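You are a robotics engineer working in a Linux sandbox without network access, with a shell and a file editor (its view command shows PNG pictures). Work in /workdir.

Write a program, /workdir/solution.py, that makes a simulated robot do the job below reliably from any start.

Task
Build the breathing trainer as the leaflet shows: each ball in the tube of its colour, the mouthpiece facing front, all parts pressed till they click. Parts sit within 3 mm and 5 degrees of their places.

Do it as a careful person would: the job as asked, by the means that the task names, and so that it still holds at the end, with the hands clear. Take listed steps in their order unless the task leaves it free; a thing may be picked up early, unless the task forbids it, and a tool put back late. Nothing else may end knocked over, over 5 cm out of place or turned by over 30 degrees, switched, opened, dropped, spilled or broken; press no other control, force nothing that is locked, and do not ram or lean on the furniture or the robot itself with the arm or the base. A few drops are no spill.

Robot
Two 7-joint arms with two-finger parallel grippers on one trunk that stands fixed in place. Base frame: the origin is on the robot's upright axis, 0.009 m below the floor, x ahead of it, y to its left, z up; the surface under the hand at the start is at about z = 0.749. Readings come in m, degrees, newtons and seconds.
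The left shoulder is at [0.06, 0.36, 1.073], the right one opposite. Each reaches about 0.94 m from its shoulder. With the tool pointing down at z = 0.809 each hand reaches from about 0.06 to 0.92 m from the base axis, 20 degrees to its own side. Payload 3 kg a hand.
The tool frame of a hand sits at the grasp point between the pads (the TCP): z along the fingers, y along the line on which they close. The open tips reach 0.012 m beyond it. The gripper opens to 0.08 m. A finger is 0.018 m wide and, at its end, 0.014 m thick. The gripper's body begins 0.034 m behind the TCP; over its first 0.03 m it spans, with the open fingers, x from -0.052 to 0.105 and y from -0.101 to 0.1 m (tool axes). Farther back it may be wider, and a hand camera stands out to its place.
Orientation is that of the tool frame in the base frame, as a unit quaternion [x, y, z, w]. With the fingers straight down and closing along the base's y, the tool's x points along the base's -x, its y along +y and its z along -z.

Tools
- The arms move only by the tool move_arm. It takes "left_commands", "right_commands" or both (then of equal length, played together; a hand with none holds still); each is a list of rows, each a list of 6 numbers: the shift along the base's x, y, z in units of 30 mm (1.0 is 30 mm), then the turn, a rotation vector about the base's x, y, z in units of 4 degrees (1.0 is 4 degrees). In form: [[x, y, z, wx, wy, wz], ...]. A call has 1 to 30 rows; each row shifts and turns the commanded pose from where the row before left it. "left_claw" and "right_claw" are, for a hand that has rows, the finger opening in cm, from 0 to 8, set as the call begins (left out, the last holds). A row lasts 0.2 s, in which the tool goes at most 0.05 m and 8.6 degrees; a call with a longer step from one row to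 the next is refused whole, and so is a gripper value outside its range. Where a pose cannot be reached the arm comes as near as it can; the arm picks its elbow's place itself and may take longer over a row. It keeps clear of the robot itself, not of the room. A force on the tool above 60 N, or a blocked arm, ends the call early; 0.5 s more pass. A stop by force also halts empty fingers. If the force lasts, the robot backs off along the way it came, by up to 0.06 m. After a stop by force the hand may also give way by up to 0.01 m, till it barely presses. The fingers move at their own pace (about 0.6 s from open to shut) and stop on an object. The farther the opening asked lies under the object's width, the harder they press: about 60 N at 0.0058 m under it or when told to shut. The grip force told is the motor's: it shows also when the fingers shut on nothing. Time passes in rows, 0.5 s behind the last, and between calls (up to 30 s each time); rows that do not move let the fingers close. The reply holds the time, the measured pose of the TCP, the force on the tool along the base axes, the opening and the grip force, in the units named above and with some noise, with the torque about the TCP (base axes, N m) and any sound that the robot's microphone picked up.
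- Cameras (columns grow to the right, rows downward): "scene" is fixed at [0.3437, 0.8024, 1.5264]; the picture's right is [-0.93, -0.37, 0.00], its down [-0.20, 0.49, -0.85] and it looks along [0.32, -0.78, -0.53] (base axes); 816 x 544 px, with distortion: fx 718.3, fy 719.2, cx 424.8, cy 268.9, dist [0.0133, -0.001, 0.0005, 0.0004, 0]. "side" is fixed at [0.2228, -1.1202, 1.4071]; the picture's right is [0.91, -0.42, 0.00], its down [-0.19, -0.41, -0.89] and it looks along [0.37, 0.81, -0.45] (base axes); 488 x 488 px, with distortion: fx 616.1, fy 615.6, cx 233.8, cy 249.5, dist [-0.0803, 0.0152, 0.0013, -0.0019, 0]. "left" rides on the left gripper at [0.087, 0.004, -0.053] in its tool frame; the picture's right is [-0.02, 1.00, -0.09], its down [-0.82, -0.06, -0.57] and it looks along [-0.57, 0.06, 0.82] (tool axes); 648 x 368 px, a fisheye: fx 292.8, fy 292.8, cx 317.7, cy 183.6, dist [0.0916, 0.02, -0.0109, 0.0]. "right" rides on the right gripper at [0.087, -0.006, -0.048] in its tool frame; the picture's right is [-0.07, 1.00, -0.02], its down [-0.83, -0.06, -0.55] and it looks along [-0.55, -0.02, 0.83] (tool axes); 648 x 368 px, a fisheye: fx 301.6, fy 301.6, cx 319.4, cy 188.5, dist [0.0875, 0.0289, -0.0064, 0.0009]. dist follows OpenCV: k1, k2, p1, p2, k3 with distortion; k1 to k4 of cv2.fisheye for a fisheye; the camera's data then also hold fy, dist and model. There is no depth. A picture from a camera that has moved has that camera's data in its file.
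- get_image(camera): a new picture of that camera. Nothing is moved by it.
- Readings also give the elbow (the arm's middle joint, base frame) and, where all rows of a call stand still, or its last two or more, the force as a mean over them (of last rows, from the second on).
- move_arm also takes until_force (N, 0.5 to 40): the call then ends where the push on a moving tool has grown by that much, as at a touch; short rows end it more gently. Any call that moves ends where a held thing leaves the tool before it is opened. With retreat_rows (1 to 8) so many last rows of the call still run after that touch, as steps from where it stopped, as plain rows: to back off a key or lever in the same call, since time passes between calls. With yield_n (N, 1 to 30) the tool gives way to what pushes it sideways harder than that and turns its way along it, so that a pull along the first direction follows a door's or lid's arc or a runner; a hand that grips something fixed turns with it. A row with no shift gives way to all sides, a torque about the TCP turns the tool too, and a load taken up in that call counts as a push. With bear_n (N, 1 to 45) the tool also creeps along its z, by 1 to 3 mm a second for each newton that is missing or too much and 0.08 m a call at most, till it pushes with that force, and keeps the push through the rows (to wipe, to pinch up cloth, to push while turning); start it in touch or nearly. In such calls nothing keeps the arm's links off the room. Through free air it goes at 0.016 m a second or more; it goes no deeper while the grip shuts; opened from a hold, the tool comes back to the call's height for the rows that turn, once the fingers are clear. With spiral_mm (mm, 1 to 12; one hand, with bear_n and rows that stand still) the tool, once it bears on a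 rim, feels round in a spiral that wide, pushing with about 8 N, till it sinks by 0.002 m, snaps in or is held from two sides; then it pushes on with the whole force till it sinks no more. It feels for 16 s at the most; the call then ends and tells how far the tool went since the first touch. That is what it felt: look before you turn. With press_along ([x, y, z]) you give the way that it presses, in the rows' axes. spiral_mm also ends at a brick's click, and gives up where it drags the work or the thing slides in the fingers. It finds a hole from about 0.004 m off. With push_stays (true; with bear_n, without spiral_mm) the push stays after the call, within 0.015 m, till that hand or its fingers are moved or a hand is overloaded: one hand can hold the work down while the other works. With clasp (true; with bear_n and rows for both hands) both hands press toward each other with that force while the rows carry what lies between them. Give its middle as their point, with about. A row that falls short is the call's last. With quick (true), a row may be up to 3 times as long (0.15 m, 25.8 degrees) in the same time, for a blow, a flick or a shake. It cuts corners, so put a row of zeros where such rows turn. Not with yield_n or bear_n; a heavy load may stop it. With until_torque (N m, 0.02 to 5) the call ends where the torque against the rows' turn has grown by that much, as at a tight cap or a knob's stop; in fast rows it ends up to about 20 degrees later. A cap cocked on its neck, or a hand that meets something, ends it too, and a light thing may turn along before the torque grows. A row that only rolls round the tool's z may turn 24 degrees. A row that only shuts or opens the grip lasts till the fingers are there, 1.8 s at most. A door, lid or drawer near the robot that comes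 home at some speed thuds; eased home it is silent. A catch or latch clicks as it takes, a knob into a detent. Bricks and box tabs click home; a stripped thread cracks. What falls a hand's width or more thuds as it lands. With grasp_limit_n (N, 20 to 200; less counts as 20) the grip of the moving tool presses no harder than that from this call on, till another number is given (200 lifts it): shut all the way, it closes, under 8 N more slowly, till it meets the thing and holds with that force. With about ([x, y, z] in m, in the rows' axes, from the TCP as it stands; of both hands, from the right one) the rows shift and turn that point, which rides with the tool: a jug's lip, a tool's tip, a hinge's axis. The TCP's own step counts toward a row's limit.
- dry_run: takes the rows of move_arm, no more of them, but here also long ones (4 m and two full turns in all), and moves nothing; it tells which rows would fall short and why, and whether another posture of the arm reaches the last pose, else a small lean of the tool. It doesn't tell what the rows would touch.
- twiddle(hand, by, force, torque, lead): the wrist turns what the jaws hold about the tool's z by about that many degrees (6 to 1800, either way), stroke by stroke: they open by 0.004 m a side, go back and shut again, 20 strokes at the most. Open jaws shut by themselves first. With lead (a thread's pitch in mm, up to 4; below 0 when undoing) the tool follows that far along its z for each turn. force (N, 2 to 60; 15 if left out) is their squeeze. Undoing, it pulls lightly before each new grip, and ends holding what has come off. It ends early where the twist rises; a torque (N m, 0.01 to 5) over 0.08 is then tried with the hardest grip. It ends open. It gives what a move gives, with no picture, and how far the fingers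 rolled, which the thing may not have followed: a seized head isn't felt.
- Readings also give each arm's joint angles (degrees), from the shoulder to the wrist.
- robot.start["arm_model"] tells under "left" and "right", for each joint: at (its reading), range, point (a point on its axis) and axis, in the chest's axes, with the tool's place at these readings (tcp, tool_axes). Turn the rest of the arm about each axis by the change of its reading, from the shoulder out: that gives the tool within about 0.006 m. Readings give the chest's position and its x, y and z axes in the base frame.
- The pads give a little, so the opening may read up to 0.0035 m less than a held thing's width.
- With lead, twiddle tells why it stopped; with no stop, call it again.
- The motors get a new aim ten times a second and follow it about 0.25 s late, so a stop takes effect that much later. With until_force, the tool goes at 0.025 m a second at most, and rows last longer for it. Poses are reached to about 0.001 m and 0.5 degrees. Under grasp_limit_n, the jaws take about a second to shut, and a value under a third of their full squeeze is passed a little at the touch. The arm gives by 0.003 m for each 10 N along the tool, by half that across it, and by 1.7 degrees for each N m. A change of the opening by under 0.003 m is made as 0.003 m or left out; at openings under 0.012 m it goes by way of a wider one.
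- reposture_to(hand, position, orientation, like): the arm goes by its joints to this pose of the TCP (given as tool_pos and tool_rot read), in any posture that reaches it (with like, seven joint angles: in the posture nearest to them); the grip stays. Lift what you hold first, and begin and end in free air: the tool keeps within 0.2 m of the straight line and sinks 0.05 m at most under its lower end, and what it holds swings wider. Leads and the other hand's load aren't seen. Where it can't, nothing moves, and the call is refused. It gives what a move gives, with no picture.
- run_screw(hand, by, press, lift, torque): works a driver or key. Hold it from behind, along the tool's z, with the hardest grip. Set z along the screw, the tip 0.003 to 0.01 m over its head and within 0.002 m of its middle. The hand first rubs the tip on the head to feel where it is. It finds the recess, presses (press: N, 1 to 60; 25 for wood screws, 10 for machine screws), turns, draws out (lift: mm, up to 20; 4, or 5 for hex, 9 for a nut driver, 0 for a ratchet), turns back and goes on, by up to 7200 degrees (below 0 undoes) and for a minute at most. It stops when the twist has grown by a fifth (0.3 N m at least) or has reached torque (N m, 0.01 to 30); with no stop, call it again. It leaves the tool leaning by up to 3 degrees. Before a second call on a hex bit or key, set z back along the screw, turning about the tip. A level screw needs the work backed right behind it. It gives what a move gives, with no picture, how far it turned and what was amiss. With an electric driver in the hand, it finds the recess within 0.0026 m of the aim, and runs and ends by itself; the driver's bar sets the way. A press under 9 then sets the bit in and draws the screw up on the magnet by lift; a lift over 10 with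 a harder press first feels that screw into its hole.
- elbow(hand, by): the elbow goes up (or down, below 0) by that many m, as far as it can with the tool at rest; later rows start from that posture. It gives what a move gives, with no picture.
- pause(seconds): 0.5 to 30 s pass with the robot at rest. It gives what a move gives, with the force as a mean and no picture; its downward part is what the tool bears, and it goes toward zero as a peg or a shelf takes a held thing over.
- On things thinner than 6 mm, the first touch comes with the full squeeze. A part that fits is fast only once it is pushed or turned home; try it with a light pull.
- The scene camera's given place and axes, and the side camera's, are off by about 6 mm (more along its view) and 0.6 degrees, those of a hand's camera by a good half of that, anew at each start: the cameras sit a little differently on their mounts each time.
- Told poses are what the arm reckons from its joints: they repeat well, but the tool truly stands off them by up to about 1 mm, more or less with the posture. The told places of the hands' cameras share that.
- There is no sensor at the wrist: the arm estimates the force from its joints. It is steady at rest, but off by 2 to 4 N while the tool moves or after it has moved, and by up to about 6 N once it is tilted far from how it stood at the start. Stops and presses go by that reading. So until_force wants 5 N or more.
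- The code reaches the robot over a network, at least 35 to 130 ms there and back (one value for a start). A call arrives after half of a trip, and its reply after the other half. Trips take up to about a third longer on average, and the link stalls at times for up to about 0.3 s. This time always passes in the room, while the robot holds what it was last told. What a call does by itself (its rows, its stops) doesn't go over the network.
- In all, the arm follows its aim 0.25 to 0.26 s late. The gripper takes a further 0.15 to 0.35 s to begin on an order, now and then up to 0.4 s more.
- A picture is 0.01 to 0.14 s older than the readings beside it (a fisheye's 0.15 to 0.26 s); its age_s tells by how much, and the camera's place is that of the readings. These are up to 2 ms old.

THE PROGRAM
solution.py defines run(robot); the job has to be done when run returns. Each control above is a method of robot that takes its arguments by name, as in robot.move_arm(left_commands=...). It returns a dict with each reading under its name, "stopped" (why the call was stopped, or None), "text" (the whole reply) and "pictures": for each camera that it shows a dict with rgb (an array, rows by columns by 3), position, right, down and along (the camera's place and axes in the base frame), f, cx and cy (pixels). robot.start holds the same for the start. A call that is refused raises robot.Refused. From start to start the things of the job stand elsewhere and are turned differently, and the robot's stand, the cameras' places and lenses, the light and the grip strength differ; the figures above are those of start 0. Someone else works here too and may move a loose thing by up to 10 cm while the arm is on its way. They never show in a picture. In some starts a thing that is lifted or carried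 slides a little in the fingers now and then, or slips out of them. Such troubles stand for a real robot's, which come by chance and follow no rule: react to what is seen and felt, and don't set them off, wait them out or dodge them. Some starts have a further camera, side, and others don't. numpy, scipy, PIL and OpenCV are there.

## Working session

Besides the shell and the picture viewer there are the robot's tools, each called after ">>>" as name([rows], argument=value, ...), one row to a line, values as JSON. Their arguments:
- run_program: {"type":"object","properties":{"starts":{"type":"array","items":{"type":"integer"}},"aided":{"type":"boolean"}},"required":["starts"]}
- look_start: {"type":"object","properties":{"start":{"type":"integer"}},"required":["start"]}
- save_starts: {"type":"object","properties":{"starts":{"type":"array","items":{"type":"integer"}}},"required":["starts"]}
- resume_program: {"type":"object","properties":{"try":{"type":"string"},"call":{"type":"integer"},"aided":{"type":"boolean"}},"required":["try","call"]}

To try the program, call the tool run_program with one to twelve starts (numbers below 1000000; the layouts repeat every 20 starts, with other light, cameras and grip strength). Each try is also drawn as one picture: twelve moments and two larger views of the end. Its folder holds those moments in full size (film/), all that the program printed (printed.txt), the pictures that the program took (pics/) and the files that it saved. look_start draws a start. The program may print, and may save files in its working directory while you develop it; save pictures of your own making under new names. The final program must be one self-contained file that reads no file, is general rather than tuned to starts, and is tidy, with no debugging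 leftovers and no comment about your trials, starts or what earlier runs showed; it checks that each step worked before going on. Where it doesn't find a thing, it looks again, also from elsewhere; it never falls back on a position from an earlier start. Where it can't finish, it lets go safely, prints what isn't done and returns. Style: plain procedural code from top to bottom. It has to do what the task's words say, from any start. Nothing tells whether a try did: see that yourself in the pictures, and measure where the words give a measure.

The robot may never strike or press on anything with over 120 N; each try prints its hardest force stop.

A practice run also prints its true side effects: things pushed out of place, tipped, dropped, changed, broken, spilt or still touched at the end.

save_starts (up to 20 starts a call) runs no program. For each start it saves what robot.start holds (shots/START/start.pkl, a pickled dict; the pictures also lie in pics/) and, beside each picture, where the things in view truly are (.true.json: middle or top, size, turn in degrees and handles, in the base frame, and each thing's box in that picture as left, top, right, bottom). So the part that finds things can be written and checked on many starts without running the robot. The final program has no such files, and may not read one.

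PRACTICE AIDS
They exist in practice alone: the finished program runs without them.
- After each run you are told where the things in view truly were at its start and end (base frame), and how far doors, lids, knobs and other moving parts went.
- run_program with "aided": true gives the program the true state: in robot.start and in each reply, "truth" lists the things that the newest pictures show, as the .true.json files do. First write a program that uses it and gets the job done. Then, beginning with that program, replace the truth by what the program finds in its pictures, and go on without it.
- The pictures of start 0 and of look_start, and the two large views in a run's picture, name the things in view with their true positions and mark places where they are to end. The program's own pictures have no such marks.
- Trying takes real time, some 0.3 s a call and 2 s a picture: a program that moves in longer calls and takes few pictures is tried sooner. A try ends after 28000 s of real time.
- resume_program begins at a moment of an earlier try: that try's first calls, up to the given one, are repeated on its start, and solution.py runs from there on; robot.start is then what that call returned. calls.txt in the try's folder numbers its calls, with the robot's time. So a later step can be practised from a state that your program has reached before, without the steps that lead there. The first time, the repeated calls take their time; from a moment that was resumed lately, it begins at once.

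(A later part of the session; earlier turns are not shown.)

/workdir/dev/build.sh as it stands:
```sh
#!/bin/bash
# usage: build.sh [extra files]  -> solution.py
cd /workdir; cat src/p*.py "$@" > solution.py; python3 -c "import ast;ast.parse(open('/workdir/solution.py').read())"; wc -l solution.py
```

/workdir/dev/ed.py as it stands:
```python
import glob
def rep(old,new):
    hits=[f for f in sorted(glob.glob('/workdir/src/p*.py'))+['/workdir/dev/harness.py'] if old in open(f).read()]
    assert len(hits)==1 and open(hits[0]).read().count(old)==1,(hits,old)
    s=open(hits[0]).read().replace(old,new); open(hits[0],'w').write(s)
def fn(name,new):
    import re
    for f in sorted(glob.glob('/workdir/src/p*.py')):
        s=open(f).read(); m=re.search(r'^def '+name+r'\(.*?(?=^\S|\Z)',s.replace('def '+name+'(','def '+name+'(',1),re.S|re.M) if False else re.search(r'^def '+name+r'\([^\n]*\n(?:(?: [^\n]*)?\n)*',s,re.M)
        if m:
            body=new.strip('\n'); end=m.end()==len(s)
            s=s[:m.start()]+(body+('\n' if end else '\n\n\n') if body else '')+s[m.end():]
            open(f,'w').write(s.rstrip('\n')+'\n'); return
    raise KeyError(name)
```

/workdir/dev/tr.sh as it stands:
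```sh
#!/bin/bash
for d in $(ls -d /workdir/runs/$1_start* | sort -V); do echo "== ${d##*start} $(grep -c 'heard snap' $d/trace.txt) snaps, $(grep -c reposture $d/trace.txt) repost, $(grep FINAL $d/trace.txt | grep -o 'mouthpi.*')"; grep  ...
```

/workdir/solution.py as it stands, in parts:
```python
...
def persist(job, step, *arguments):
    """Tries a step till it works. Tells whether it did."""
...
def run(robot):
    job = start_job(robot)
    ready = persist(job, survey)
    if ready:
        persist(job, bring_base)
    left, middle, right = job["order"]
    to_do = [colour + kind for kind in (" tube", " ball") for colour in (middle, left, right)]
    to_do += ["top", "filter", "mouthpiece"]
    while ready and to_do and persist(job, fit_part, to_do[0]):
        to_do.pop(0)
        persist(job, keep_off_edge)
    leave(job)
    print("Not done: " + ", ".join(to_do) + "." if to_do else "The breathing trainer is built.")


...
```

>>> run_program(starts=[54,41,48], aided=true)

```text
start 54: the program ran to its end; ended at 1969 s after 1146 calls; force stops 0; side effects: none; picture: runs/048_start54/film.png
truly, at the start (base frame, m): trainer base middle [0.773, -0.114, 0.796], turned 78.0 degrees; red ball middle [0.673, -0.499, 0.745], turned 111.0 degrees; yellow ball middle [0.771, -0.28, 0.754], turned 125.0 degrees; green ball middle [0.751, -0.322, 0.754], turned -133.0 degrees; red banded tube middle [0.826, 0.171, 0.791], turned -93.0 degrees; yellow banded tube middle [0.789, 0.042, 0.75], turned -145.0 degrees; green banded tube middle [0.765, 0.144, 0.791], turned -102.0 degrees; trainer top middle [0.62, 0.029, 0.744], turned 142.0 degrees; breath filter middle [0.623, -0.127, 0.76], turned -85.0 degrees; mouthpiece middle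 [0.591, -0.283, 0.748], turned 152.0 degrees; blue dust cap middle [0.695, 0.285, 0.742], turned -123.0 degrees; grooved post middle [0.836, 0.342, 0.826], turned -150.0 degrees; white dust cap middle [0.62, 0.352, 0.742], turned -85.0 degrees; small mirror middle [0.916, 0.278, 0.783], turned -150.0 degrees; picture plate middle [0.892, 0.319, 0.775], turned -150.0 degrees; white eye cup middle [0.738, 0.422, 0.754], turned -128.0 degrees
truly, at the end (base frame, m): trainer base middle [0.69, 0.001, 0.796], turned -105.0 degrees; red ball middle [0.718, 0.041, 0.756], turned -155.0 degrees; yellow ball middle [0.706, -0.004, 0.756], turned -92.0 degrees; green ball middle [0.694, -0.048, 0.756], turned -159.0 degrees; red banded tube middle [0.717, 0.041, 0.801], turned -148.0 degrees; yellow banded tube middle [0.705, -0.003, 0.801], turned -15.0 degrees; green banded tube middle [0.693, -0.048, 0.801], turned 152.0 degrees; trainer top middle [0.715, -0.006, 0.859], turned -105.0 degrees; breath filter middle [0.653, 0.01, 0.786], turned -90.0 degrees; mouthpiece middle [0.644, 0.013, 0.824], turned -106.0 degrees; burn gel box middle [0.562, -0.532, 0.751], turned -101.0 degrees; cold pack box middle [0.703, -0.578, 0.76], turned -87.0 degrees; top sign middle [0.724, 0.551, 0.759], turned -68.0 degrees; brown carton left bottom flap middle [0.609, -0.762, 0.742], turned to 0.0 degrees (shut 90.0, open 0.0); blue eye cup middle [0.665, 0.438, 0.754], turned -56.0 degrees; eye pad box middle [0.72, 0.741, 0.767], turned -101.0 degrees
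truly, parts that move: brown carton left bottom flap turns from 90 (shut) to 0 (open) degrees: 0 at the start, 0 to 0 on the way, 0 at the end; brown carton front bottom flap turns from 90 (shut) to 0 (open) degrees: 0 at the start, 0 to 0 on the way, 0 at the end; brown carton left wall turns from 90 (shut) to 0 (open) degrees: 2 at the start, 2 to 2 on the way, 2 at the end
Setback: there is no room to grip the filter.
Setback: there is no room to grip the filter.
Setback: there is no room to grip the filter.
Setback: there is no room to grip the filter.
Setback: there is no room to grip the filter.
Setback: there is no room to grip the filter.
Setback: there is no room to grip the filter.
Setback: there is no room to grip the filter.
Setback: there is no room to grip the filter.
The breathing trainer is built.

start 41: the program ran to its end; ended at 2114 s after 1228 calls; force stops 0; side effects: none; picture: runs/048_start41/film.png
truly, at the start (base frame, m): trainer base middle [0.593, 0.231, 0.809], turned 8.0 degrees; red ball middle [0.709, -0.132, 0.759], turned 155.0 degrees; yellow ball middle [0.793, 0.019, 0.769], turned -90.0 degrees; green ball middle [0.779, -0.021, 0.771], turned 127.0 degrees; red banded tube middle [0.715, 0.218, 0.803], turned -64.0 degrees; yellow banded tube middle [0.808, 0.267, 0.763], turned -142.0 degrees; green banded tube middle [0.787, 0.169, 0.803], turned -50.0 degrees; trainer top middle [0.704, 0.018, 0.757], turned 102.0 degrees; breath filter middle [0.774, -0.288, 0.773], turned 166.0 degrees; mouthpiece middle [0.721, -0.224, 0.762], turned -4.0 degrees; grooved post middle [0.66, 0.53, 0.84], turned -92.0 degrees; white dust cap middle [0.538, 0.393, 0.756], turned -75.0 degrees; blue dust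 cap middle [0.651, 0.427, 0.756], turned -109.0 degrees; grooved post middle [0.663, 0.603, 0.84], turned -92.0 degrees; blue eye cup middle [0.594, 0.54, 0.768], turned -41.0 degrees; picture plate middle [0.71, 0.564, 0.789], turned -92.0 degrees
truly, at the end (base frame, m): trainer base middle [0.691, 0.051, 0.809], turned -89.0 degrees; red ball middle [0.706, 0.096, 0.77], turned -51.0 degrees; yellow ball middle [0.706, 0.05, 0.77], turned -133.0 degrees; green ball middle [0.707, 0.005, 0.77], turned 166.0 degrees; red banded tube middle [0.706, 0.096, 0.814], turned -53.0 degrees; yellow banded tube middle [0.706, 0.051, 0.814], turned -18.0 degrees; green banded tube middle [0.707, 0.005, 0.814], turned 130.0 degrees; trainer top middle [0.717, 0.051, 0.871], turned -89.0 degrees; breath filter middle [0.653, 0.05, 0.799], turned -153.0 degrees; mouthpiece middle [0.644, 0.051, 0.837], turned -91.0 degrees; grooved post middle [0.663, 0.603, 0.84], turned -92.0 degrees; grooved post middle [0.66, 0.53, 0.84], turned -92.0 degrees; white eye cup middle [0.583, 0.603, 0.768], turned -75.0 degrees; blue eye cup middle [0.594, 0.54, 0.768], turned -41.0 degrees; picture plate middle [0.71, 0.564, 0.789], turned -92.0 degrees; top sign middle [0.487, 0.731, 0.772], turned -89.0 degrees
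truly, parts that move: brown carton left bottom flap turns from 90 (shut) to 0 (open) degrees: 0 at the start, 0 to 0 on the way, 0 at the end; brown carton front bottom flap turns from 90 (shut) to 0 (open) degrees: 0 at the start, 0 to 0 on the way, 0 at the end
Setback: the fingers met something on their way to the yellow tube.
Setback: there is no room to grip the filter.
Setback: there is no room to grip the filter.
Setback: there is no room to grip the filter.
Setback: there is no room to grip the filter.
Setback: there is no room to grip the filter.
Setback: there is no room to grip the filter.
Setback: there is no room to grip the filter.
Setback: there is no room to grip the filter.
Setback: there is no room to grip the filter.
The breathing trainer is built.

start 48: the program ran to its end; ended at 1986 s after 1211 calls; force stops 0; side effects: none; picture: runs/048_start48/film.png
truly, at the start (base frame, m): trainer base middle [0.673, -0.286, 0.787], turned 89.0 degrees; red ball middle [0.761, -0.41, 0.752], turned -109.0 degrees; yellow ball middle [0.792, -0.316, 0.754], turned -118.0 degrees; green ball middle [0.775, -0.37, 0.752], turned -109.0 degrees; red banded tube middle [0.666, -0.185, 0.782], turned -101.0 degrees; yellow banded tube middle [0.562, -0.198, 0.746], turned -102.0 degrees; green banded tube middle [0.864, 0.024, 0.782], turned -116.0 degrees; trainer top middle [0.8, -0.142, 0.741], turned 24.0 degrees; breath filter middle [0.558, -0.378, 0.755], turned 165.0 degrees; mouthpiece middle [0.641, -0.583, 0.745], turned -80.0 degrees; white dust cap middle [0.637, 0.113, 0.741], turned -104.0 degrees; blue dust cap middle [0.744, 0.105, 0.741], turned -83.0 degrees; blue eye cup middle [0.739, 0.207, 0.754],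 turned -122.0 degrees; ball holder middle [0.775, -0.37, 0.738], turned -109.0 degrees
truly, at the end (base frame, m): trainer base middle [0.692, -0.049, 0.787], turned -92.0 degrees; red ball middle [0.706, -0.009, 0.752], turned -100.0 degrees; yellow ball middle [0.705, -0.049, 0.752], turned 158.0 degrees; green ball middle [0.704, -0.09, 0.752], turned 38.0 degrees; red banded tube middle [0.707, -0.009, 0.792], turned -64.0 degrees; yellow banded tube middle [0.705, -0.05, 0.792], turned -172.0 degrees; green banded tube middle [0.704, -0.09, 0.792], turned 151.0 degrees; trainer top middle [0.715, -0.05, 0.842], turned -92.0 degrees; breath filter middle [0.658, -0.048, 0.778], turned -128.0 degrees; mouthpiece middle [0.65, -0.048, 0.812], turned -91.0 degrees; cold pack box middle [0.635, -0.676, 0.75], turned -159.0 degrees; burn gel box middle [0.515, -0.731, 0.749], turned -64.0 degrees; eye pad box middle [0.787, 0.647, 0.763], turned -93.0 degrees; eye pad box middle [0.793, 0.563, 0.763], turned -109.0 degrees; top sign middle [0.748, 0.461, 0.755], turned -97.0 degrees; foil blanket box middle [0.748, -0.715, 0.746], turned -142.0 degrees
truly, parts that move: brown carton left bottom flap turns from 90 (shut) to 0 (open) degrees: 0 at the start, 0 to 0 on the way, 0 at the end; brown carton left wall turns from 90 (shut) to 0 (open) degrees: 2 at the start, 2 to 2 on the way, 2 at the end
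Setback: there is no room to grip the filter.
Setback: there is no room to grip the filter.
Setback: there is no room to grip the filter.
Setback: there is no room to grip the filter.
Setback: there is no room to grip the filter.
Setback: there is no room to grip the filter.
Setback: there is no room to grip the filter.
Setback: there is no room to grip the filter.
Setback: there is no room to grip the filter.
The breathing trainer is built.
```

```bash
cd /workdir && dev/tr.sh 048 | grep -v "no room to grip the filter" | awk '{k=$2 $3 $4; if(k!=p)print; p=k}'; grep -A7 "slide_trainer" runs/048_start54/trace.txt | cut -c1-150 | head -30
```

```text
== 41 6 snaps, 6 repost, mouthpi(-0.0 -0.8 -0.5) tilt 0/1 yaw -89/-91
 294 !! EXC in pick Setback('the fingers met something on their way to the yellow tube') ['pick']
 394 slide_trainer !! 3
 552 plan_route -> yellow ball NONE 
 572 plan_route -> green ball NONE 
 572 slide_trainer !! 4
 794 !! forced 6 True
 850 slide_trainer !! 8
 888 !! forced 7 True
 963 plan_route -> mouthpiece NONE 
1069 slide_trainer !! 8
1079 plan_route -> filter NONE [6s]
1087 slide_trainer !! 8
1098 plan_route -> filter NONE [6s]
1104 slide_trainer !! 8
1115 plan_route -> filter NONE [6s]
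1121 slide_trainer !! 8
1132 plan_route -> filter NONE [6s]
1138 slide_trainer !! 8
1149 plan_route -> filter NONE [6s]
1155 slide_trainer !! 8
1166 plan_route -> filter NONE [6s]
1174 slide_trainer !! 8
1185 plan_route -> filter NONE [7s]
1193 slide_trainer !! 8
1204 plan_route -> filter NONE [6s]
1210 slide_trainer !! 8
1221 plan_route -> filter NONE [7s]
== 48 6 snaps, 4 repost, mouthpi(0.1 0.5 -0.1) tilt 0/0 yaw -92/-91
 430 slide_trainer !! 2
 737 slide_trainer !! 1
 769 !! forced 6 True
 831 slide_trainer !! 10
 869 !! forced 7 True
 951 plan_route -> mouthpiece NONE 
1054 slide_trainer !! 10
1064 plan_route -> filter NONE [6s]
1072 slide_trainer !! 10
1083 plan_route -> filter NONE [6s]
1089 slide_trainer !! 10
1100 plan_route -> filter NONE [6s]
1106 slide_trainer !! 10
1117 plan_route -> filter NONE [6s]
1123 slide_trainer !! 10
1134 plan_route -> filter NONE [6s]
1140 slide_trainer !! 10
1151 plan_route -> filter NONE [6s]
1157 slide_trainer !! 10
1168 plan_route -> filter NONE [6s]
1174 slide_trainer !! 10
1185 plan_route -> filter NONE [6s]
1191 slide_trainer !! 10
1202 plan_route -> filter NONE [6s]
== 54 6 snaps, 4 repost, mouthpi(-0.1 0.3 -0.3) tilt 0/0 yaw -105/-106
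 352 slide_trainer !! 4
 468 dry left hand would fall short: row 8, 12 (row 8: the arm is stretched; short by 0.023 m and 2.0 degrees; another posture of the arm reaches the 
 645 slide_trainer !! 6
 683 !! forced 6 True
 741 slide_trainer !! 6
 773 !! forced 7 True
 882 plan_route -> mouthpiece NONE 
 991 slide_trainer !! 17
1001 plan_route -> filter NONE [6s]
1007 slide_trainer !! 17
1018 plan_route -> filter NONE [6s]
1024 slide_trainer !! 17
1035 plan_route -> filter NONE [6s]
1041 slide_trainer !! 17
1052 plan_route -> filter NONE [6s]
1058 slide_trainer !! 17
1069 plan_route -> filter NONE [6s]
1075 slide_trainer !! 17
1086 plan_route -> filter NONE [6s]
1092 slide_trainer !! 17
1103 plan_route -> filter NONE [6s]
1109 slide_trainer !! 17
1120 plan_route -> filter NONE [6s]
1128 slide_trainer !! 17
1139 plan_route -> filter NONE [6s]
 352  slide_trainer !! 4
 362   inspect -> base 0.77 at (639.9 46.4 734.7) tilt 0 err(-0.2 0.4 0.1) tilt 0/0 yaw -105/-105 
 362   grip_in_place base
 362    plan_route -> base 5.4 left handover=False at(0.0 46.1 100.4) (684.4 34.6 835.2) lean 0 yaw -15 
 367    !! reposture_to 
 391   inspect -> base 0.76 at (690.3 0.6 734.8) tilt 0 err(0.3 -0.4 0.2) tilt 0/0 yaw -105/-105 
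 391 keep_off_edge -> 0.078 [9s]
 391 fit_part red tube
--
 645 slide_trainer !! 6
 656  inspect -> base 0.71 at (691.3 -1.6 734.9) tilt 0 err(0.3 0.4 0.3) tilt 0/0 yaw -105/-105 [5s]
 656  grip_in_place base
 656   plan_route -> base 5.8 left handover=False at(0.0 46.1 100.4) (735.9 -13.3 835.3) lean 0 yaw -15 
 683  inspect -> base 0.70 at (690.0 49.8 735.5) tilt 0 err(-0.1 -0.2 0.9) tilt 0/0 yaw -105/-105 [5s]
 683 !! forced 6 True
 683 keep_off_edge -> 0.073 
 683 fit_part top
--
 741 slide_trainer !! 6
 751  inspect -> base 0.73 at (690.2 50.0 735.0) tilt 0 err(-0.7 -0.0 0.4) tilt 0/0 yaw -106/-106 [6s]
 751  grip_in_place base
 751   plan_route -> base 12.2 right handover=False at(0.0 -38.0 42.7) (653.6 60.3 777.8) lean 30 yaw -16 
 773  inspect -> base 0.73 at (690.1 0.0 735.0) tilt 0 err(0.2 -0.0 0.5) tilt 0/0 yaw -105/-105 [6s]
 773 !! forced 7 True
 773 keep_off_edge -> 0.077 
 773 fit_part filter
--
 991 slide_trainer !! 17
1001  inspect -> base 0.58 at (690.4 0.6 735.3) tilt 0 err(0.5 -0.5 0.7) tilt 0/0 yaw -105/-105 [6s]
1001  grip_in_place filter
```

```bash
cd /workdir && cat > /tmp/e.py <<'EOF'
exec(open('/workdir/dev/ed.py').read())
rep('''    while ready and to_do and persist(job, fit_part, to_do[0]):
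        to_do.pop(0)
        persist(job, keep_off_edge)
''','''    while ready and to_do:
        persist(job, keep_off_edge)
        if not persist(job, fit_part, to_do[0]):
            break
        to_do.pop(0)
''')
EOF
python3 /tmp/e.py; python3 dev/lint.py; dev/build.sh; cp solution.py dev/final_049.py; cp -r src dev/src_049; tail -18 solution.py
```

```text
unused: []
long lines []
2300 solution.py
    return job


def run(robot):
    job = start_job(robot)
    ready = persist(job, survey)
    if ready:
        persist(job, bring_base)
    left, middle, right = job["order"]
    to_do = [colour + kind for kind in (" tube", " ball") for colour in (middle, left, right)]
    to_do += ["top", "filter", "mouthpiece"]
    while ready and to_do:
        persist(job, keep_off_edge)
        if not persist(job, fit_part, to_do[0]):
            break
        to_do.pop(0)
    leave(job)
    print("Not done: " + ", ".join(to_do) + "." if to_do else "The breathing trainer is built.")
```

>>> run_program(starts=[60,61,62,63,64,65,66,67,68,69])

```text
start 60: the program ran to its end; ended at 1452 s after 884 calls; force stops 0; side effects: none; picture: runs/049_start60/film.png
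truly, at the start (base frame, m): trainer base middle [0.822, -0.112, 0.81], turned -15.0 degrees; red ball middle [0.84, -0.305, 0.77], turned 162.0 degrees; yellow ball middle [0.859, -0.341, 0.77], turned 35.0 degrees; green ball middle [0.878, -0.376, 0.77], turned -7.0 degrees; red banded tube middle [0.649, -0.004, 0.804], turned -111.0 degrees; yellow banded tube middle [0.853, 0.072, 0.764], turned 91.0 degrees; green banded tube middle [0.684, 0.056, 0.764], turned -23.0 degrees; trainer top middle [0.613, -0.362, 0.759], turned -80.0 degrees; breath filter middle [0.637, -0.202, 0.774], turned 93.0 degrees; mouthpiece middle [0.743, -0.339, 0.763], turned -107.0 degrees; white dust cap middle [0.641, 0.257, 0.758], turned -70.0 degrees; blue dust cap middle [0.712, 0.224, 0.758], turned -44.0 degrees; burn gel box middle [0.614, -0.625, 0.764], turned -89.0 degrees; grooved post middle [0.793, 0.274, 0.833], turned -82.0 degrees; grooved post middle [0.784, 0.34, 0.833], turned -82.0 degrees
truly, at the end (base frame, m): trainer base middle [0.718, -0.104, 0.81], turned -74.0 degrees; red ball middle [0.72, -0.056, 0.771], turned 38.0 degrees; yellow ball middle [0.732, -0.1, 0.771], turned -148.0 degrees; green ball middle [0.744, -0.143, 0.771], turned 109.0 degrees; red banded tube middle [0.719, -0.056, 0.815], turned -175.0 degrees; yellow banded tube middle [0.732, -0.1, 0.815], turned -36.0 degrees; green banded tube middle [0.744, -0.143, 0.815], turned -74.0 degrees; trainer top middle [0.742, -0.097, 0.871], turned -74.0 degrees; breath filter middle [0.681, -0.114, 0.8], turned 28.0 degrees; mouthpiece middle [0.673, -0.116, 0.837], turned -75.0 degrees; burn gel box middle [0.614, -0.625, 0.764], turned -89.0 degrees; top sign middle [0.681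, 0.572, 0.771], turned -88.0 degrees; eye pad box middle [0.696, 0.707, 0.778], turned -98.0 degrees; cold pack box middle [0.771, -0.614, 0.778], turned -40.0 degrees; eye pad box middle [0.674, 0.788, 0.778], turned -82.0 degrees; brown carton left bottom flap middle [0.701, -0.749, 0.757], turned to 0.0 degrees (shut 90.0, open 0.0)
truly, parts that move: brown carton left bottom flap turns from 90 (shut) to 0 (open) degrees: 0 at the start, 0 to 0 on the way, 0 at the end; brown carton front bottom flap turns from 90 (shut) to 0 (open) degrees: 0 at the start, 0 to 0 on the way, 0 at the end
The breathing trainer is built.

start 61: the program ran to its end; ended at 1649 s after 1035 calls; force stops 0; side effects: none; picture: runs/049_start61/film.png
truly, at the start (base frame, m): trainer base middle [0.593, 0.231, 0.809], turned 8.0 degrees; red ball middle [0.709, -0.132, 0.759], turned 155.0 degrees; yellow ball middle [0.793, 0.019, 0.769], turned -90.0 degrees; green ball middle [0.779, -0.021, 0.771], turned 127.0 degrees; red banded tube middle [0.715, 0.218, 0.803], turned -64.0 degrees; yellow banded tube middle [0.808, 0.267, 0.763], turned -142.0 degrees; green banded tube middle [0.787, 0.169, 0.803], turned -50.0 degrees; trainer top middle [0.704, 0.018, 0.757], turned 102.0 degrees; breath filter middle [0.774, -0.288, 0.773], turned 166.0 degrees; mouthpiece middle [0.711, -0.224, 0.761], turned -6.0 degrees; white dust cap middle [0.538, 0.393, 0.756], turned -75.0 degrees; blue dust cap middle [0.651, 0.427, 0.756], turned -109.0 degrees; grooved post middle [0.66, 0.53, 0.84], turned -92.0 degrees; blue eye cup middle [0.594, 0.54, 0.768], turned -41.0 degrees; grooved post middle [0.663, 0.603, 0.84], turned -92.0 degrees; white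 eye cup middle [0.583, 0.603, 0.768], turned -75.0 degrees
truly, at the end (base frame, m): trainer base middle [0.694, 0.103, 0.809], turned -89.0 degrees; red ball middle [0.707, 0.148, 0.77], turned 157.0 degrees; yellow ball middle [0.708, 0.103, 0.77], turned -90.0 degrees; green ball middle [0.709, 0.058, 0.77], turned 159.0 degrees; red banded tube middle [0.707, 0.149, 0.814], turned -141.0 degrees; yellow banded tube middle [0.708, 0.103, 0.814], turned -37.0 degrees; green banded tube middle [0.709, 0.058, 0.814], turned 121.0 degrees; trainer top middle [0.719, 0.103, 0.871], turned -89.0 degrees; breath filter middle [0.655, 0.102, 0.799], turned -83.0 degrees; mouthpiece middle [0.646, 0.102, 0.837], turned -88.0 degrees; grooved post middle [0.663, 0.603, 0.84], turned -92.0 degrees; grooved post middle [0.66, 0.53, 0.84], turned -92.0 degrees; white eye cup middle [0.583, 0.603, 0.768], turned -75.0 degrees; blue eye cup middle [0.594, 0.54, 0.768], turned -41.0 degrees; picture plate middle [0.71, 0.564, 0.789], turned -92.0 degrees; top sign middle [0.487, 0.731, 0.772], turned -89.0 degrees
truly, parts that move: brown carton left bottom flap turns from 90 (shut) to 0 (open) degrees: 0 at the start, 0 to 0 on the way, 0 at the end; brown carton front bottom flap turns from 90 (shut) to 0 (open) degrees: 0 at the start, 0 to 0 on the way, 0 at the end
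Setback: the right hand was stopped on its way.
The breathing trainer is built.

start 62: the program ran to its end; ended at 2807 s after 1652 calls; force stops 0; side effects: none; picture: runs/049_start62/film.png
truly, at the start (base frame, m): 
truly, at the end (base frame, m): 
Setback: the right hand was stopped on its way.
Setback: the right hand was stopped on its way.
Setback: the left hand was stopped on its way.
Setback: the filter is not to be seen.
The breathing trainer is built.

start 63: the program ran to its end; ended at 1191 s after 799 calls; force stops 0; side effects: none; picture: runs/049_start63/film.png
truly, at the start (base frame, m): trainer base middle [0.821, -0.06, 0.799], turned -10.0 degrees; red ball middle [0.729, -0.257, 0.751], turned 142.0 degrees; yellow ball middle [0.804, -0.199, 0.761], turned 41.0 degrees; green ball middle [0.831, -0.231, 0.761], turned -140.0 degrees; red banded tube middle [0.607, 0.243, 0.755], turned -4.0 degrees; yellow banded tube middle [0.8, 0.086, 0.794], turned -108.0 degrees; green banded tube middle [0.624, 0.094, 0.755], turned 62.0 degrees; trainer top middle [0.608, -0.095, 0.75], turned 117.0 degrees; breath filter middle [0.648, -0.224, 0.765], turned 18.0 degrees; mouthpiece middle [0.827, -0.391, 0.767], turned -47.0 degrees; white dust cap middle [0.574, 0.353, 0.748], turned -69.0 degrees; blue dust cap middle [0.691, 0.376, 0.748], turned -70.0 degrees; grooved post middle [0.745, 0.464, 0.825], turned -124.0 degrees; blue eye cup middle [0.574, 0.44, 0.76], turned -146.0 degrees; white eye cup middle [0.624, 0.486, 0.76], turned -88.0 degrees; picture plate middle [0.801, 0.467, 0.779], turned -124.0 degrees
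truly, at the end (base frame, m): trainer base middle [0.717, -0.043, 0.799], turned -76.0 degrees; red ball middle [0.72, 0.003, 0.761], turned 115.0 degrees; yellow ball middle [0.731, -0.04, 0.761], turned -125.0 degrees; green ball middle [0.741, -0.082, 0.761], turned 54.0 degrees; red banded tube middle [0.72, 0.003, 0.805], turned 85.0 degrees; yellow banded tube middle [0.731, -0.039, 0.805], turned -94.0 degrees; green banded tube middle [0.741, -0.082, 0.805], turned 114.0 degrees; trainer top middle [0.741, -0.037, 0.86], turned -76.0 degrees; breath filter middle [0.681, -0.052, 0.79], turned 112.0 degrees; mouthpiece middle [0.672, -0.054, 0.826], turned -77.0 degrees; top sign middle [0.61, 0.643, 0.763], turned -86.0 degrees; white eye cup middle [0.624, 0.486, 0.76], turned -88.0 degrees; grooved post middle [0.745, 0.464, 0.825], turned -124.0 degrees; grooved post middle [0.783, 0.52, 0.825], turned -124.0 degrees; burn gel box middle [0.601, -0.458, 0.756], turned -56.0 degrees; blue eye cup middle [0.574, 0.44, 0.76], turned -146.0 degrees
truly, parts that move: brown carton left bottom flap turns from 90 (shut) to 0 (open) degrees: 0 at the start, 0 to 0 on the way, 0 at the end; brown carton left wall turns from 90 (shut) to 0 (open) degrees: 2 at the start, 2 to 2 on the way, 2 at the end; brown carton front bottom flap turns from 90 (shut) to 0 (open) degrees: 0 at the start, 0 to 0 on the way, 0 at the end; brown carton left top flap turns from 90 (shut) to 0 (open) degrees: 0 at the start, 0 to 0 on the way, 0 at the end
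The breathing trainer is built.

start 64: the program ran to its end; ended at 1121 s after 775 calls; force stops 0; side effects: none; picture: runs/049_start64/film.png
truly, at the start (base frame, m): trainer base middle [0.768, -0.063, 0.811], turned -2.0 degrees; red ball middle [0.777, -0.279, 0.77], turned 6.0 degrees; yellow ball middle [0.763, -0.321, 0.77], turned -135.0 degrees; green ball middle [0.749, -0.364, 0.77], turned -42.0 degrees; red banded tube middle [0.622, -0.007, 0.806], turned -77.0 degrees; yellow banded tube middle [0.806, 0.081, 0.765], turned -98.0 degrees; green banded tube middle [0.846, 0.184, 0.806], turned -129.0 degrees; trainer top middle [0.644, 0.127, 0.759], turned 62.0 degrees; breath filter middle [0.572, -0.231, 0.775], turned 164.0 degrees; mouthpiece middle [0.582, -0.289, 0.777], turned -66.0 degrees; ball holder middle [0.763, -0.321, 0.755], turned -108.0 degrees; cold pack box middle [0.675, -0.497, 0.767], turned -96.0 degrees; burn gel box middle [0.561, -0.546, 0.764], turned -43.0 degrees; white dust cap middle [0.616, 0.324, 0.757], turned -69.0 degrees; grooved post middle [0.784, 0.378, 0.842], turned -120.0 degrees; blue dust cap middle [0.694, 0.362, 0.757], turned -154.0 degrees
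truly, at the end (base frame, m): trainer base middle [0.72, -0.163, 0.811], turned -90.0 degrees; red ball middle [0.735, -0.116, 0.771], turned -145.0 degrees; yellow ball middle [0.734, -0.163, 0.771], turned -89.0 degrees; green ball middle [0.734, -0.209, 0.771], turned -122.0 degrees; red banded tube middle [0.735, -0.116, 0.817], turned -66.0 degrees; yellow banded tube middle [0.735, -0.163, 0.817], turned -170.0 degrees; green banded tube middle [0.735, -0.209, 0.817], turned -118.0 degrees; trainer top middle [0.746, -0.163, 0.874], turned -90.0 degrees; breath filter middle [0.681, -0.163, 0.801], turned -107.0 degrees; mouthpiece middle [0.671, -0.162, 0.84], turned -91.0 degrees; burn gel box middle [0.561, -0.546, 0.764], turned -43.0 degrees; top sign middle [0.668, 0.614, 0.77], turned -103.0 degrees; brown carton left bottom flap middle [0.641, -0.665, 0.757], turned to 0.0 degrees (shut 90.0, open 0.0); brown carton front bottom flap middle [0.617, -0.69, 0.751], turned to 0.0 degrees (shut 90.0, open 0.0); cold pack box middle [0.675, -0.497, 0.767], turned -96.0 degrees; blue eye cup middle [0.67, 0.468, 0.768], turned -120.0 degrees
truly, parts that move: brown carton left bottom flap turns from 90 (shut) to 0 (open) degrees: 0 at the start, 0 to 0 on the way, 0 at the end; brown carton front bottom flap turns from 90 (shut) to 0 (open) degrees: 0 at the start, 0 to 0 on the way, 0 at the end; brown carton left wall turns from 90 (shut) to 0 (open) degrees: 2 at the start, 2 to 2 on the way, 2 at the end
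The breathing trainer is built.

start 65: the program ran to its end; ended at 1989 s after 1152 calls; force stops 0; side effects: none; picture: runs/049_start65/film.png
truly, at the start (base frame, m): trainer base middle [0.765, 0.047, 0.794], turned -86.0 degrees; red ball middle [0.794, -0.173, 0.756], turned -3.0 degrees; yellow ball middle [0.806, -0.215, 0.756], turned -153.0 degrees; green ball middle [0.782, -0.13, 0.756], turned 98.0 degrees; red banded tube middle [0.644, -0.126, 0.751], turned -73.0 degrees; yellow banded tube middle [0.769, 0.193, 0.751], turned 33.0 degrees; green banded tube middle [0.586, 0.051, 0.751], turned 116.0 degrees; trainer top middle [0.579, 0.238, 0.746], turned 30.0 degrees; breath filter middle [0.871, 0.059, 0.761], turned 51.0 degrees; mouthpiece middle [0.657, -0.24, 0.762], turned 5.0 degrees; white dust cap middle [0.515, 0.322, 0.745], turned -116.0 degrees; burn gel box middle [0.709, -0.43, 0.752], turned -100.0 degrees; blue eye cup middle [0.523, 0.439, 0.757], turned -43.0 degrees; ball holder middle [0.794, -0.173, 0.743], turned -74.0 degrees; grooved post middle [0.726, 0.448, 0.826], turned -93.0 degrees; blue dust cap middle [0.627, 0.457, 0.745], turned -79.0 degrees
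truly, at the end (base frame, m): trainer base middle [0.719, 0.043, 0.794], turned -89.0 degrees; red ball middle [0.734, 0.085, 0.757], turned -143.0 degrees; yellow ball middle [0.733, 0.043, 0.757], turned 87.0 degrees; green ball middle [0.733, 0.001, 0.757], turned -13.0 degrees; red banded tube middle [0.733, 0.085, 0.799], turned 80.0 degrees; yellow banded tube middle [0.733, 0.043, 0.799], turned -1.0 degrees; green banded tube middle [0.734, 0.0, 0.799], turned 100.0 degrees; trainer top middle [0.743, 0.043, 0.852], turned -89.0 degrees; breath filter middle [0.871, 0.059, 0.761], turned 51.0 degrees; mouthpiece middle [0.657, -0.24, 0.762], turned 5.0 degrees; grooved post middle [0.73, 0.519, 0.826], turned -93.0 degrees; top sign middle [0.494, 0.659, 0.761], turned -33.0 degrees; white eye cup middle [0.575, 0.512, 0.757], turned -91.0 degrees; grooved post middle [0.726, 0.448, 0.826], turned -93.0 degrees; blue eye cup middle [0.523, 0.439, 0.757], turned -43.0 degrees; blue dust cap middle [0.627, 0.457, 0.745], turned -79.0 degrees
truly, parts that move: brown carton front bottom flap turns from 90 (shut) to 0 (open) degrees: 0 at the start, 0 to 0 on the way, 0 at the end; brown carton left bottom flap turns from 90 (shut) to 0 (open) degrees: 0 at the start, 0 to 0 on the way, 0 at the end; brown carton back bottom flap turns from 90 (shut) to 0 (open) degrees: 0 at the start, 0 to 0 on the way, 0 at the end
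Setback: there is no room to grip the base.
Setback: there is no room to grip the base.
Setback: there is no room to grip the base.
Setback: there is no room to grip the base.
Setback: there is no room to grip the base.
Setback: there is no room to grip the base.
Setback: there is no room to grip the base.
Setback: there is no room to grip the base.
Setback: there is no room to grip the base.
Not done: filter, mouthpiece.

start 66: the program ran to its end; ended at 10199 s after 6651 calls; force stops 0; side effects: none; picture: runs/049_start66/film.png
truly, at the start (base frame, m): trainer base middle [0.806, -0.146, 0.804], turned 12.0 degrees; red ball middle [0.723, -0.327, 0.768], turned 93.0 degrees; yellow ball middle [0.75, -0.305, 0.768], turned -7.0 degrees; green ball middle [0.732, -0.377, 0.765], turned -83.0 degrees; red banded tube middle [0.687, 0.063, 0.76], turned -29.0 degrees; yellow banded tube middle [0.659, -0.094, 0.799], turned -77.0 degrees; green banded tube middle [0.829, -0.026, 0.799], turned -85.0 degrees; trainer top middle [0.588, -0.168, 0.755], turned 18.0 degrees; breath filter middle [0.66, 0.009, 0.77], turned -109.0 degrees; mouthpiece middle [0.592, -0.326, 0.759], turned -84.0 degrees; white dust cap middle [0.571, 0.252, 0.753], turned -97.0 degrees; blue eye cup middle [0.558, 0.343, 0.764], turned -126.0 degrees; blue dust cap middle [0.632, 0.316, 0.753], turned -135.0 degrees; grooved post middle [0.778, 0.262, 0.83], turned -133.0 degrees; grooved post middle [0.824, 0.312, 0.83], turned -133.0 degrees; picture plate middle [0.833, 0.257, 0.783], turned -133.0 degrees
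truly, at the end (base frame, m): 
Setback: the filter is not to be seen.
Setback: the filter is not to be seen.
Setback: the filter is no longer where it was.
Setback: the right hand was stopped on its way.
Setback: the base is no longer where it was.
Setback: the base is no longer where it was.
Setback: the base is no longer where it was.
Setback: the base is no longer where it was.
Setback: the base is no longer where it was.
Setback: the yellow tube is not to be seen.
Setback: the yellow tube is not to be seen.
Setback: the yellow tube is no longer where it was.
Setback: the base is no longer where it was.
Setback: the yellow tube is not to be seen.
Setback: the yellow tube is not to be seen.
Setback: the yellow tube is no longer where it was.
Setback: the base is not to be seen.
Setback: the yellow tube is not to be seen.
Not done: yellow tube, red tube, green tube, yellow ball, red ball, green ball, top, filter, mouthpiece.

start 67: the program ran to its end; ended at 1868 s after 1103 calls; force stops 0; side effects: none; picture: runs/049_start67/film.png
truly, at the start (base frame, m): trainer base middle [0.77, -0.184, 0.793], turned 87.0 degrees; red ball middle [0.671, -0.387, 0.748], turned -80.0 degrees; yellow ball middle [0.833, -0.42, 0.759], turned -110.0 degrees; green ball middle [0.843, -0.38, 0.759], turned -98.0 degrees; red banded tube middle [0.64, -0.118, 0.752], turned 165.0 degrees; yellow banded tube middle [0.719, 0.031, 0.752], turned 112.0 degrees; green banded tube middle [0.796, 0.006, 0.789], turned -100.0 degrees; trainer top middle [0.866, 0.001, 0.747], turned -94.0 degrees; breath filter middle [0.56, -0.263, 0.761], turned 3.0 degrees; mouthpiece middle [0.602, -0.432, 0.751], turned 147.0 degrees; white dust cap middle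 [0.654, 0.236, 0.747], turned -69.0 degrees; burn gel box middle [0.556, -0.615, 0.754], turned -147.0 degrees; blue eye cup middle [0.704, 0.289, 0.759], turned -97.0 degrees; blue dust cap middle [0.774, 0.183, 0.747], turned -56.0 degrees; grooved post middle [0.866, 0.139, 0.821], turned -85.0 degrees
truly, at the end (base frame, m): trainer base middle [0.683, 0.004, 0.793], turned -105.0 degrees; red ball middle [0.706, 0.04, 0.758], turned 45.0 degrees; yellow ball middle [0.696, -0.001, 0.758], turned 5.0 degrees; green ball middle [0.686, -0.04, 0.758], turned 137.0 degrees; red banded tube middle [0.707, 0.04, 0.798], turned -126.0 degrees; yellow banded tube middle [0.696, 0.0, 0.798], turned 29.0 degrees; green banded tube middle [0.685, -0.04, 0.798], turned 14.0 degrees; trainer top middle [0.705, -0.002, 0.85], turned -105.0 degrees; breath filter middle [0.65, 0.013, 0.784], turned 108.0 degrees; mouthpiece middle [0.642, 0.015, 0.819], turned -105.0 degrees; burn gel box middle [0.556, -0.615, 0.754], turned -147.0 degrees; cold pack box middle [0.678, -0.641, 0.755], turned -101.0 degrees; eye pad box middle [0.752, 0.625, 0.772], turned -105.0 degrees; top sign middle [0.699, 0.481, 0.762], turned -95.0 degrees; eye pad box middle [0.74, 0.708, 0.772], turned -89.0 degrees; brown carton left bottom flap middle [0.58, -0.77, 0.747], turned to 0.0 degrees (shut 90.0, open 0.0)
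truly, parts that move: brown carton left bottom flap turns from 90 (shut) to 0 (open) degrees: 0 at the start, 0 to 0 on the way, 0 at the end; brown carton front bottom flap turns from 90 (shut) to 0 (open) degrees: 0 at the start, 0 to 0 on the way, 0 at the end
The breathing trainer is built.

start 68: the program ran to its end; ended at 1659 s after 1059 calls; force stops 0; side effects: none; picture: runs/049_start68/film.png
truly, at the start (base frame, m): trainer base middle [0.673, -0.286, 0.787], turned 89.0 degrees; red ball middle [0.761, -0.41, 0.752], turned -109.0 degrees; yellow ball middle [0.792, -0.316, 0.754], turned -118.0 degrees; green ball middle [0.775, -0.37, 0.752], turned -109.0 degrees; red banded tube middle [0.666, -0.185, 0.782], turned -101.0 degrees; yellow banded tube middle [0.562, -0.198, 0.746], turned -102.0 degrees; green banded tube middle [0.864, 0.024, 0.782], turned -116.0 degrees; trainer top middle [0.8, -0.142, 0.741], turned 24.0 degrees; breath filter middle [0.558, -0.378, 0.755], turned 165.0 degrees; mouthpiece middle [0.641, -0.571, 0.745], turned -83.0 degrees; white dust cap middle [0.637, 0.113, 0.741], turned -104.0 degrees; blue dust cap middle [0.744, 0.105, 0.741], turned -83.0 degrees; blue eye cup middle [0.739, 0.207, 0.754], turned -122.0 degrees; grooved post middle [0.874, 0.211, 0.819], turned -141.0 degrees; cold pack box middle [0.635, -0.676, 0.75], turned -159.0 degrees; ball holder middle [0.775, -0.37, 0.738], turned -109.0 degrees
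truly, at the end (base frame, m): trainer base middle [0.671, -0.032, 0.787], turned -106.0 degrees; red ball middle [0.694, 0.004, 0.752], turned -136.0 degrees; yellow ball middle [0.683, -0.035, 0.752], turned 5.0 degrees; green ball middle [0.673, -0.075, 0.752], turned -177.0 degrees; red banded tube middle [0.695, 0.004, 0.792], turned -166.0 degrees; yellow banded tube middle [0.683, -0.035, 0.792], turned -6.0 degrees; green banded tube middle [0.672, -0.074, 0.792], turned -33.0 degrees; trainer top middle [0.693, -0.038, 0.842], turned -106.0 degrees; breath filter middle [0.638, -0.022, 0.778], turned -91.0 degrees; mouthpiece middle [0.63, -0.02, 0.812], turned -106.0 degrees; cold pack box middle [0.635, -0.676, 0.75], turned -159.0 degrees; burn gel box middle [0.515, -0.731, 0.749], turned -64.0 degrees; eye pad box middle [0.787, 0.647, 0.763], turned -93.0 degrees; eye pad box middle [0.793, 0.563, 0.763], turned -109.0 degrees; top sign middle [0.748, 0.461, 0.755], turned -97.0 degrees; foil blanket box middle [0.748, -0.715, 0.746], turned -142.0 degrees
truly, parts that move: brown carton left bottom flap turns from 90 (shut) to 0 (open) degrees: 0 at the start, 0 to 0 on the way, 0 at the end; brown carton left wall turns from 90 (shut) to 0 (open) degrees: 2 at the start, 2 to 2 on the way, 2 at the end
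Setback: the right hand was stopped on its way.
Setback: a part left the fingers.
Setback: the left hand was stopped on its way.
The breathing trainer is built.

start 69: the program ran to its end; ended at 1714 s after 1071 calls; force stops 0; side effects: none; picture: runs/049_start69/film.png
truly, at the start (base frame, m): trainer base middle [0.748, -0.188, 0.802], turned -103.0 degrees; red ball middle [0.746, -0.434, 0.77], turned 10.0 degrees; yellow ball middle [0.778, -0.346, 0.767], turned 98.0 degrees; green ball middle [0.767, -0.388, 0.767], turned -105.0 degrees; red banded tube middle [0.616, -0.102, 0.761], turned 14.0 degrees; yellow banded tube middle [0.741, 0.125, 0.761], turned 32.0 degrees; green banded tube middle [0.726, -0.078, 0.797], turned -110.0 degrees; trainer top middle [0.829, -0.017, 0.756], turned -87.0 degrees; breath filter middle [0.642, -0.456, 0.77], turned -177.0 degrees; mouthpiece middle [0.547, -0.498, 0.772], turned 153.0 degrees; white dust cap middle [0.694, 0.187, 0.755], turned -143.0 degrees; blue dust cap middle [0.693, 0.274, 0.755], turned -117.0 degrees; grooved post middle [0.847, 0.285, 0.831], turned -142.0 degrees; blue eye cup middle [0.631, 0.311, 0.767], turned -149.0 degrees; small mirror middle [0.926, 0.236, 0.792], turned -142.0 degrees; picture plate middle [0.9, 0.271, 0.785], turned -142.0 degrees
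truly, at the end (base frame, m): trainer base middle [0.7, -0.017, 0.802], turned -90.0 degrees; red ball middle [0.712, 0.023, 0.767], turned 111.0 degrees; yellow ball middle [0.713, -0.017, 0.767], turned -143.0 degrees; green ball middle [0.713, -0.058, 0.767], turned -159.0 degrees; red banded tube middle [0.713, 0.023, 0.807], turned 80.0 degrees; yellow banded tube middle [0.713, -0.017, 0.807], turned 45.0 degrees; green banded tube middle [0.713, -0.058, 0.807], turned -21.0 degrees; trainer top middle [0.722, -0.017, 0.857], turned -90.0 degrees; breath filter middle [0.666, -0.017, 0.793], turned -107.0 degrees; mouthpiece middle [0.658, -0.017, 0.827], turned -90.0 degrees; burn gel box middle [0.61, -0.676, 0.763], turned -44.0 degrees; cold pack box middle [0.708, -0.585, 0.767], turned -87.0 degrees; eye pad box middle [0.724, 0.666, 0.778], turned -101.0 degrees; eye pad box middle [0.706, 0.748, 0.778], turned -85.0 degrees; top sign middle [0.752, 0.493, 0.772], turned -96.0 degrees; brown carton left bottom flap middle [0.572, -0.827, 0.756], turned to 0.0 degrees (shut 90.0, open 0.0)
truly, parts that move: brown carton left bottom flap turns from 90 (shut) to 0 (open) degrees: 0 at the start, 0 to 0 on the way, 0 at the end; brown carton left wall turns from 90 (shut) to 0 (open) degrees: 2 at the start, 2 to 2 on the way, 2 at the end; brown carton left top flap turns from 90 (shut) to 0 (open) degrees: 0 at the start, 0 to 0 on the way, 0 at the end; brown carton front bottom flap turns from 90 (shut) to 0 (open) degrees: 0 at the start, 0 to 0 on the way, 0 at the end
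Setback: the left hand was stopped on its way.
Setback: the fingers met something on their way to the yellow tube.
Setback: the red tube is no longer where it was.
The breathing trainer is built.
```

View /workdir/runs/049_start66/film.png

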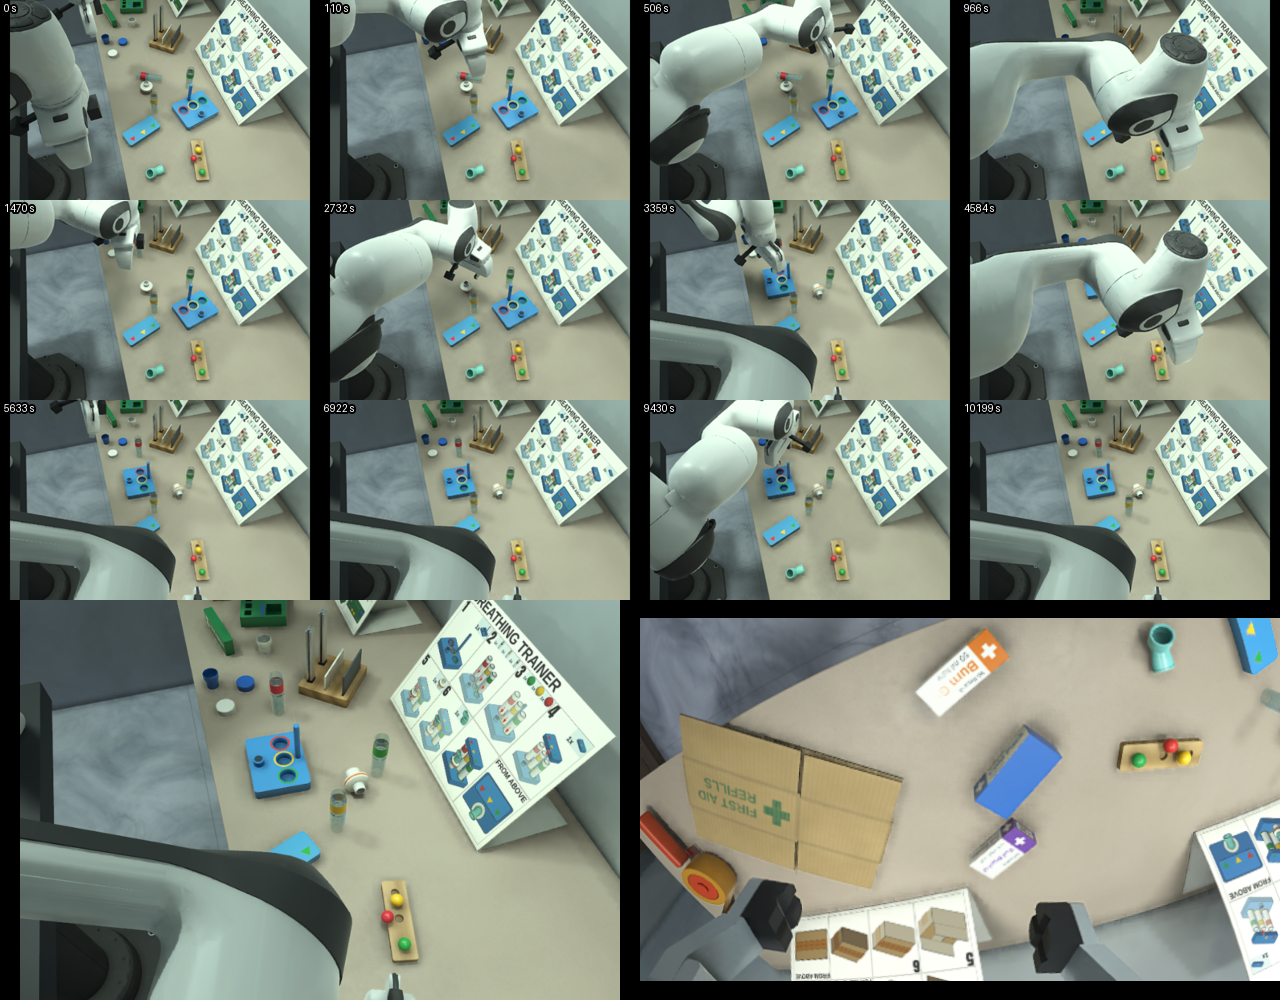

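```bash
cd /workdir && cat dev/mont.py dev/ptime.py; python3 dev/meas.py 049_start62; python3 dev/mont.py 049_start66 22 46 5
```

```text
import sys,glob,json,os
from PIL import Image,ImageDraw
d,a,b=sys.argv[1],int(sys.argv[2]),int(sys.argv[3]); cols=int(sys.argv[4]) if len(sys.argv)>4 else 3
fs=sorted([f for f in glob.glob(f'/workdir/runs/{d}/pics/*.png') if a<=int(os.path.basename(f).split('_')[0])<=b],key=lambda f:int(os.path.basename(f).split('_')[0]))
w=1296//cols; h=w*368//648
W=Image.new('RGB',(w*cols,h*((len(fs)+cols-1)//cols)))
for i,f in enumerate(fs):
    im=Image.open(f).convert('RGB').resize((w,h),Image.LANCZOS).rotate(180); p=json.load(open(f[:-3]+'json'))['position']
    ImageDraw.Draw(im).text((3,3),os.path.basename(f)[:-4]+' '+str([round(x,2) for x in p]),fill=(255,0,255)); W.paste(im,((i%cols)*w,(i//cols)*h))
W.save('/workdir/v/m.png'); print(len(fs))
import glob,os,sys
d='/workdir/runs/'+sys.argv[1]; a,b=float(sys.argv[2]),float(sys.argv[3])
pics=sorted((int(os.path.basename(f).split('_')[0]),os.path.basename(f)[:-4]) for f in glob.glob(d+'/pics/*.png') if not os.path.basename(f).startswith('000'))
k=0; out=[]
for l in open(d+'/calls.txt'):
    w=l.split()
    if not w or not w[0].isdigit(): continue
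    s=f'{w[0]}@{float(w[1]):.0f}:{w[3][0]}'
    if 'get_image' in l: s=f'{w[0]}@{float(w[1]):.0f}:[{pics[k][1]}]'; k+=1
    if a<=float(w[1])<=b and (len(sys.argv)>4 or 'get_image' in l): out.append(s)
print(' '.join(out))
calibration [0.6, 0.62, 0.66, 0.76, 0.76, 0.52, 0.62, 0.58, 0.77, 0.78] 1.029 0.7403 ('red', 'yellow', 'green')
base 0.58 0.59 [ 0.701 -0.027  0.74 ] -91.3
red tube 0.75 off mm [0.1 1.2 1.4] tilt 1.1 yaw -0.0
yellow tube 0.67 off mm [0.6 0.5 1.1] tilt 0.5 yaw -0.0
green tube 0.76 off mm [-0.3 -0.3  1.2] tilt 0.3 yaw 0.0
red ball shows True
yellow ball shows True
green ball shows True
top 0.65 off mm [-0.4  0.1  0.9] tilt 0.2 yaw -0.5
filter 0.61 off mm [ 0.1 -1.1  0.7] tilt 0.1 yaw -0.0
mouthpiece 0.74 off mm [ 0.1 -1.2  1.4] tilt 1.8 yaw 0.1
4
```

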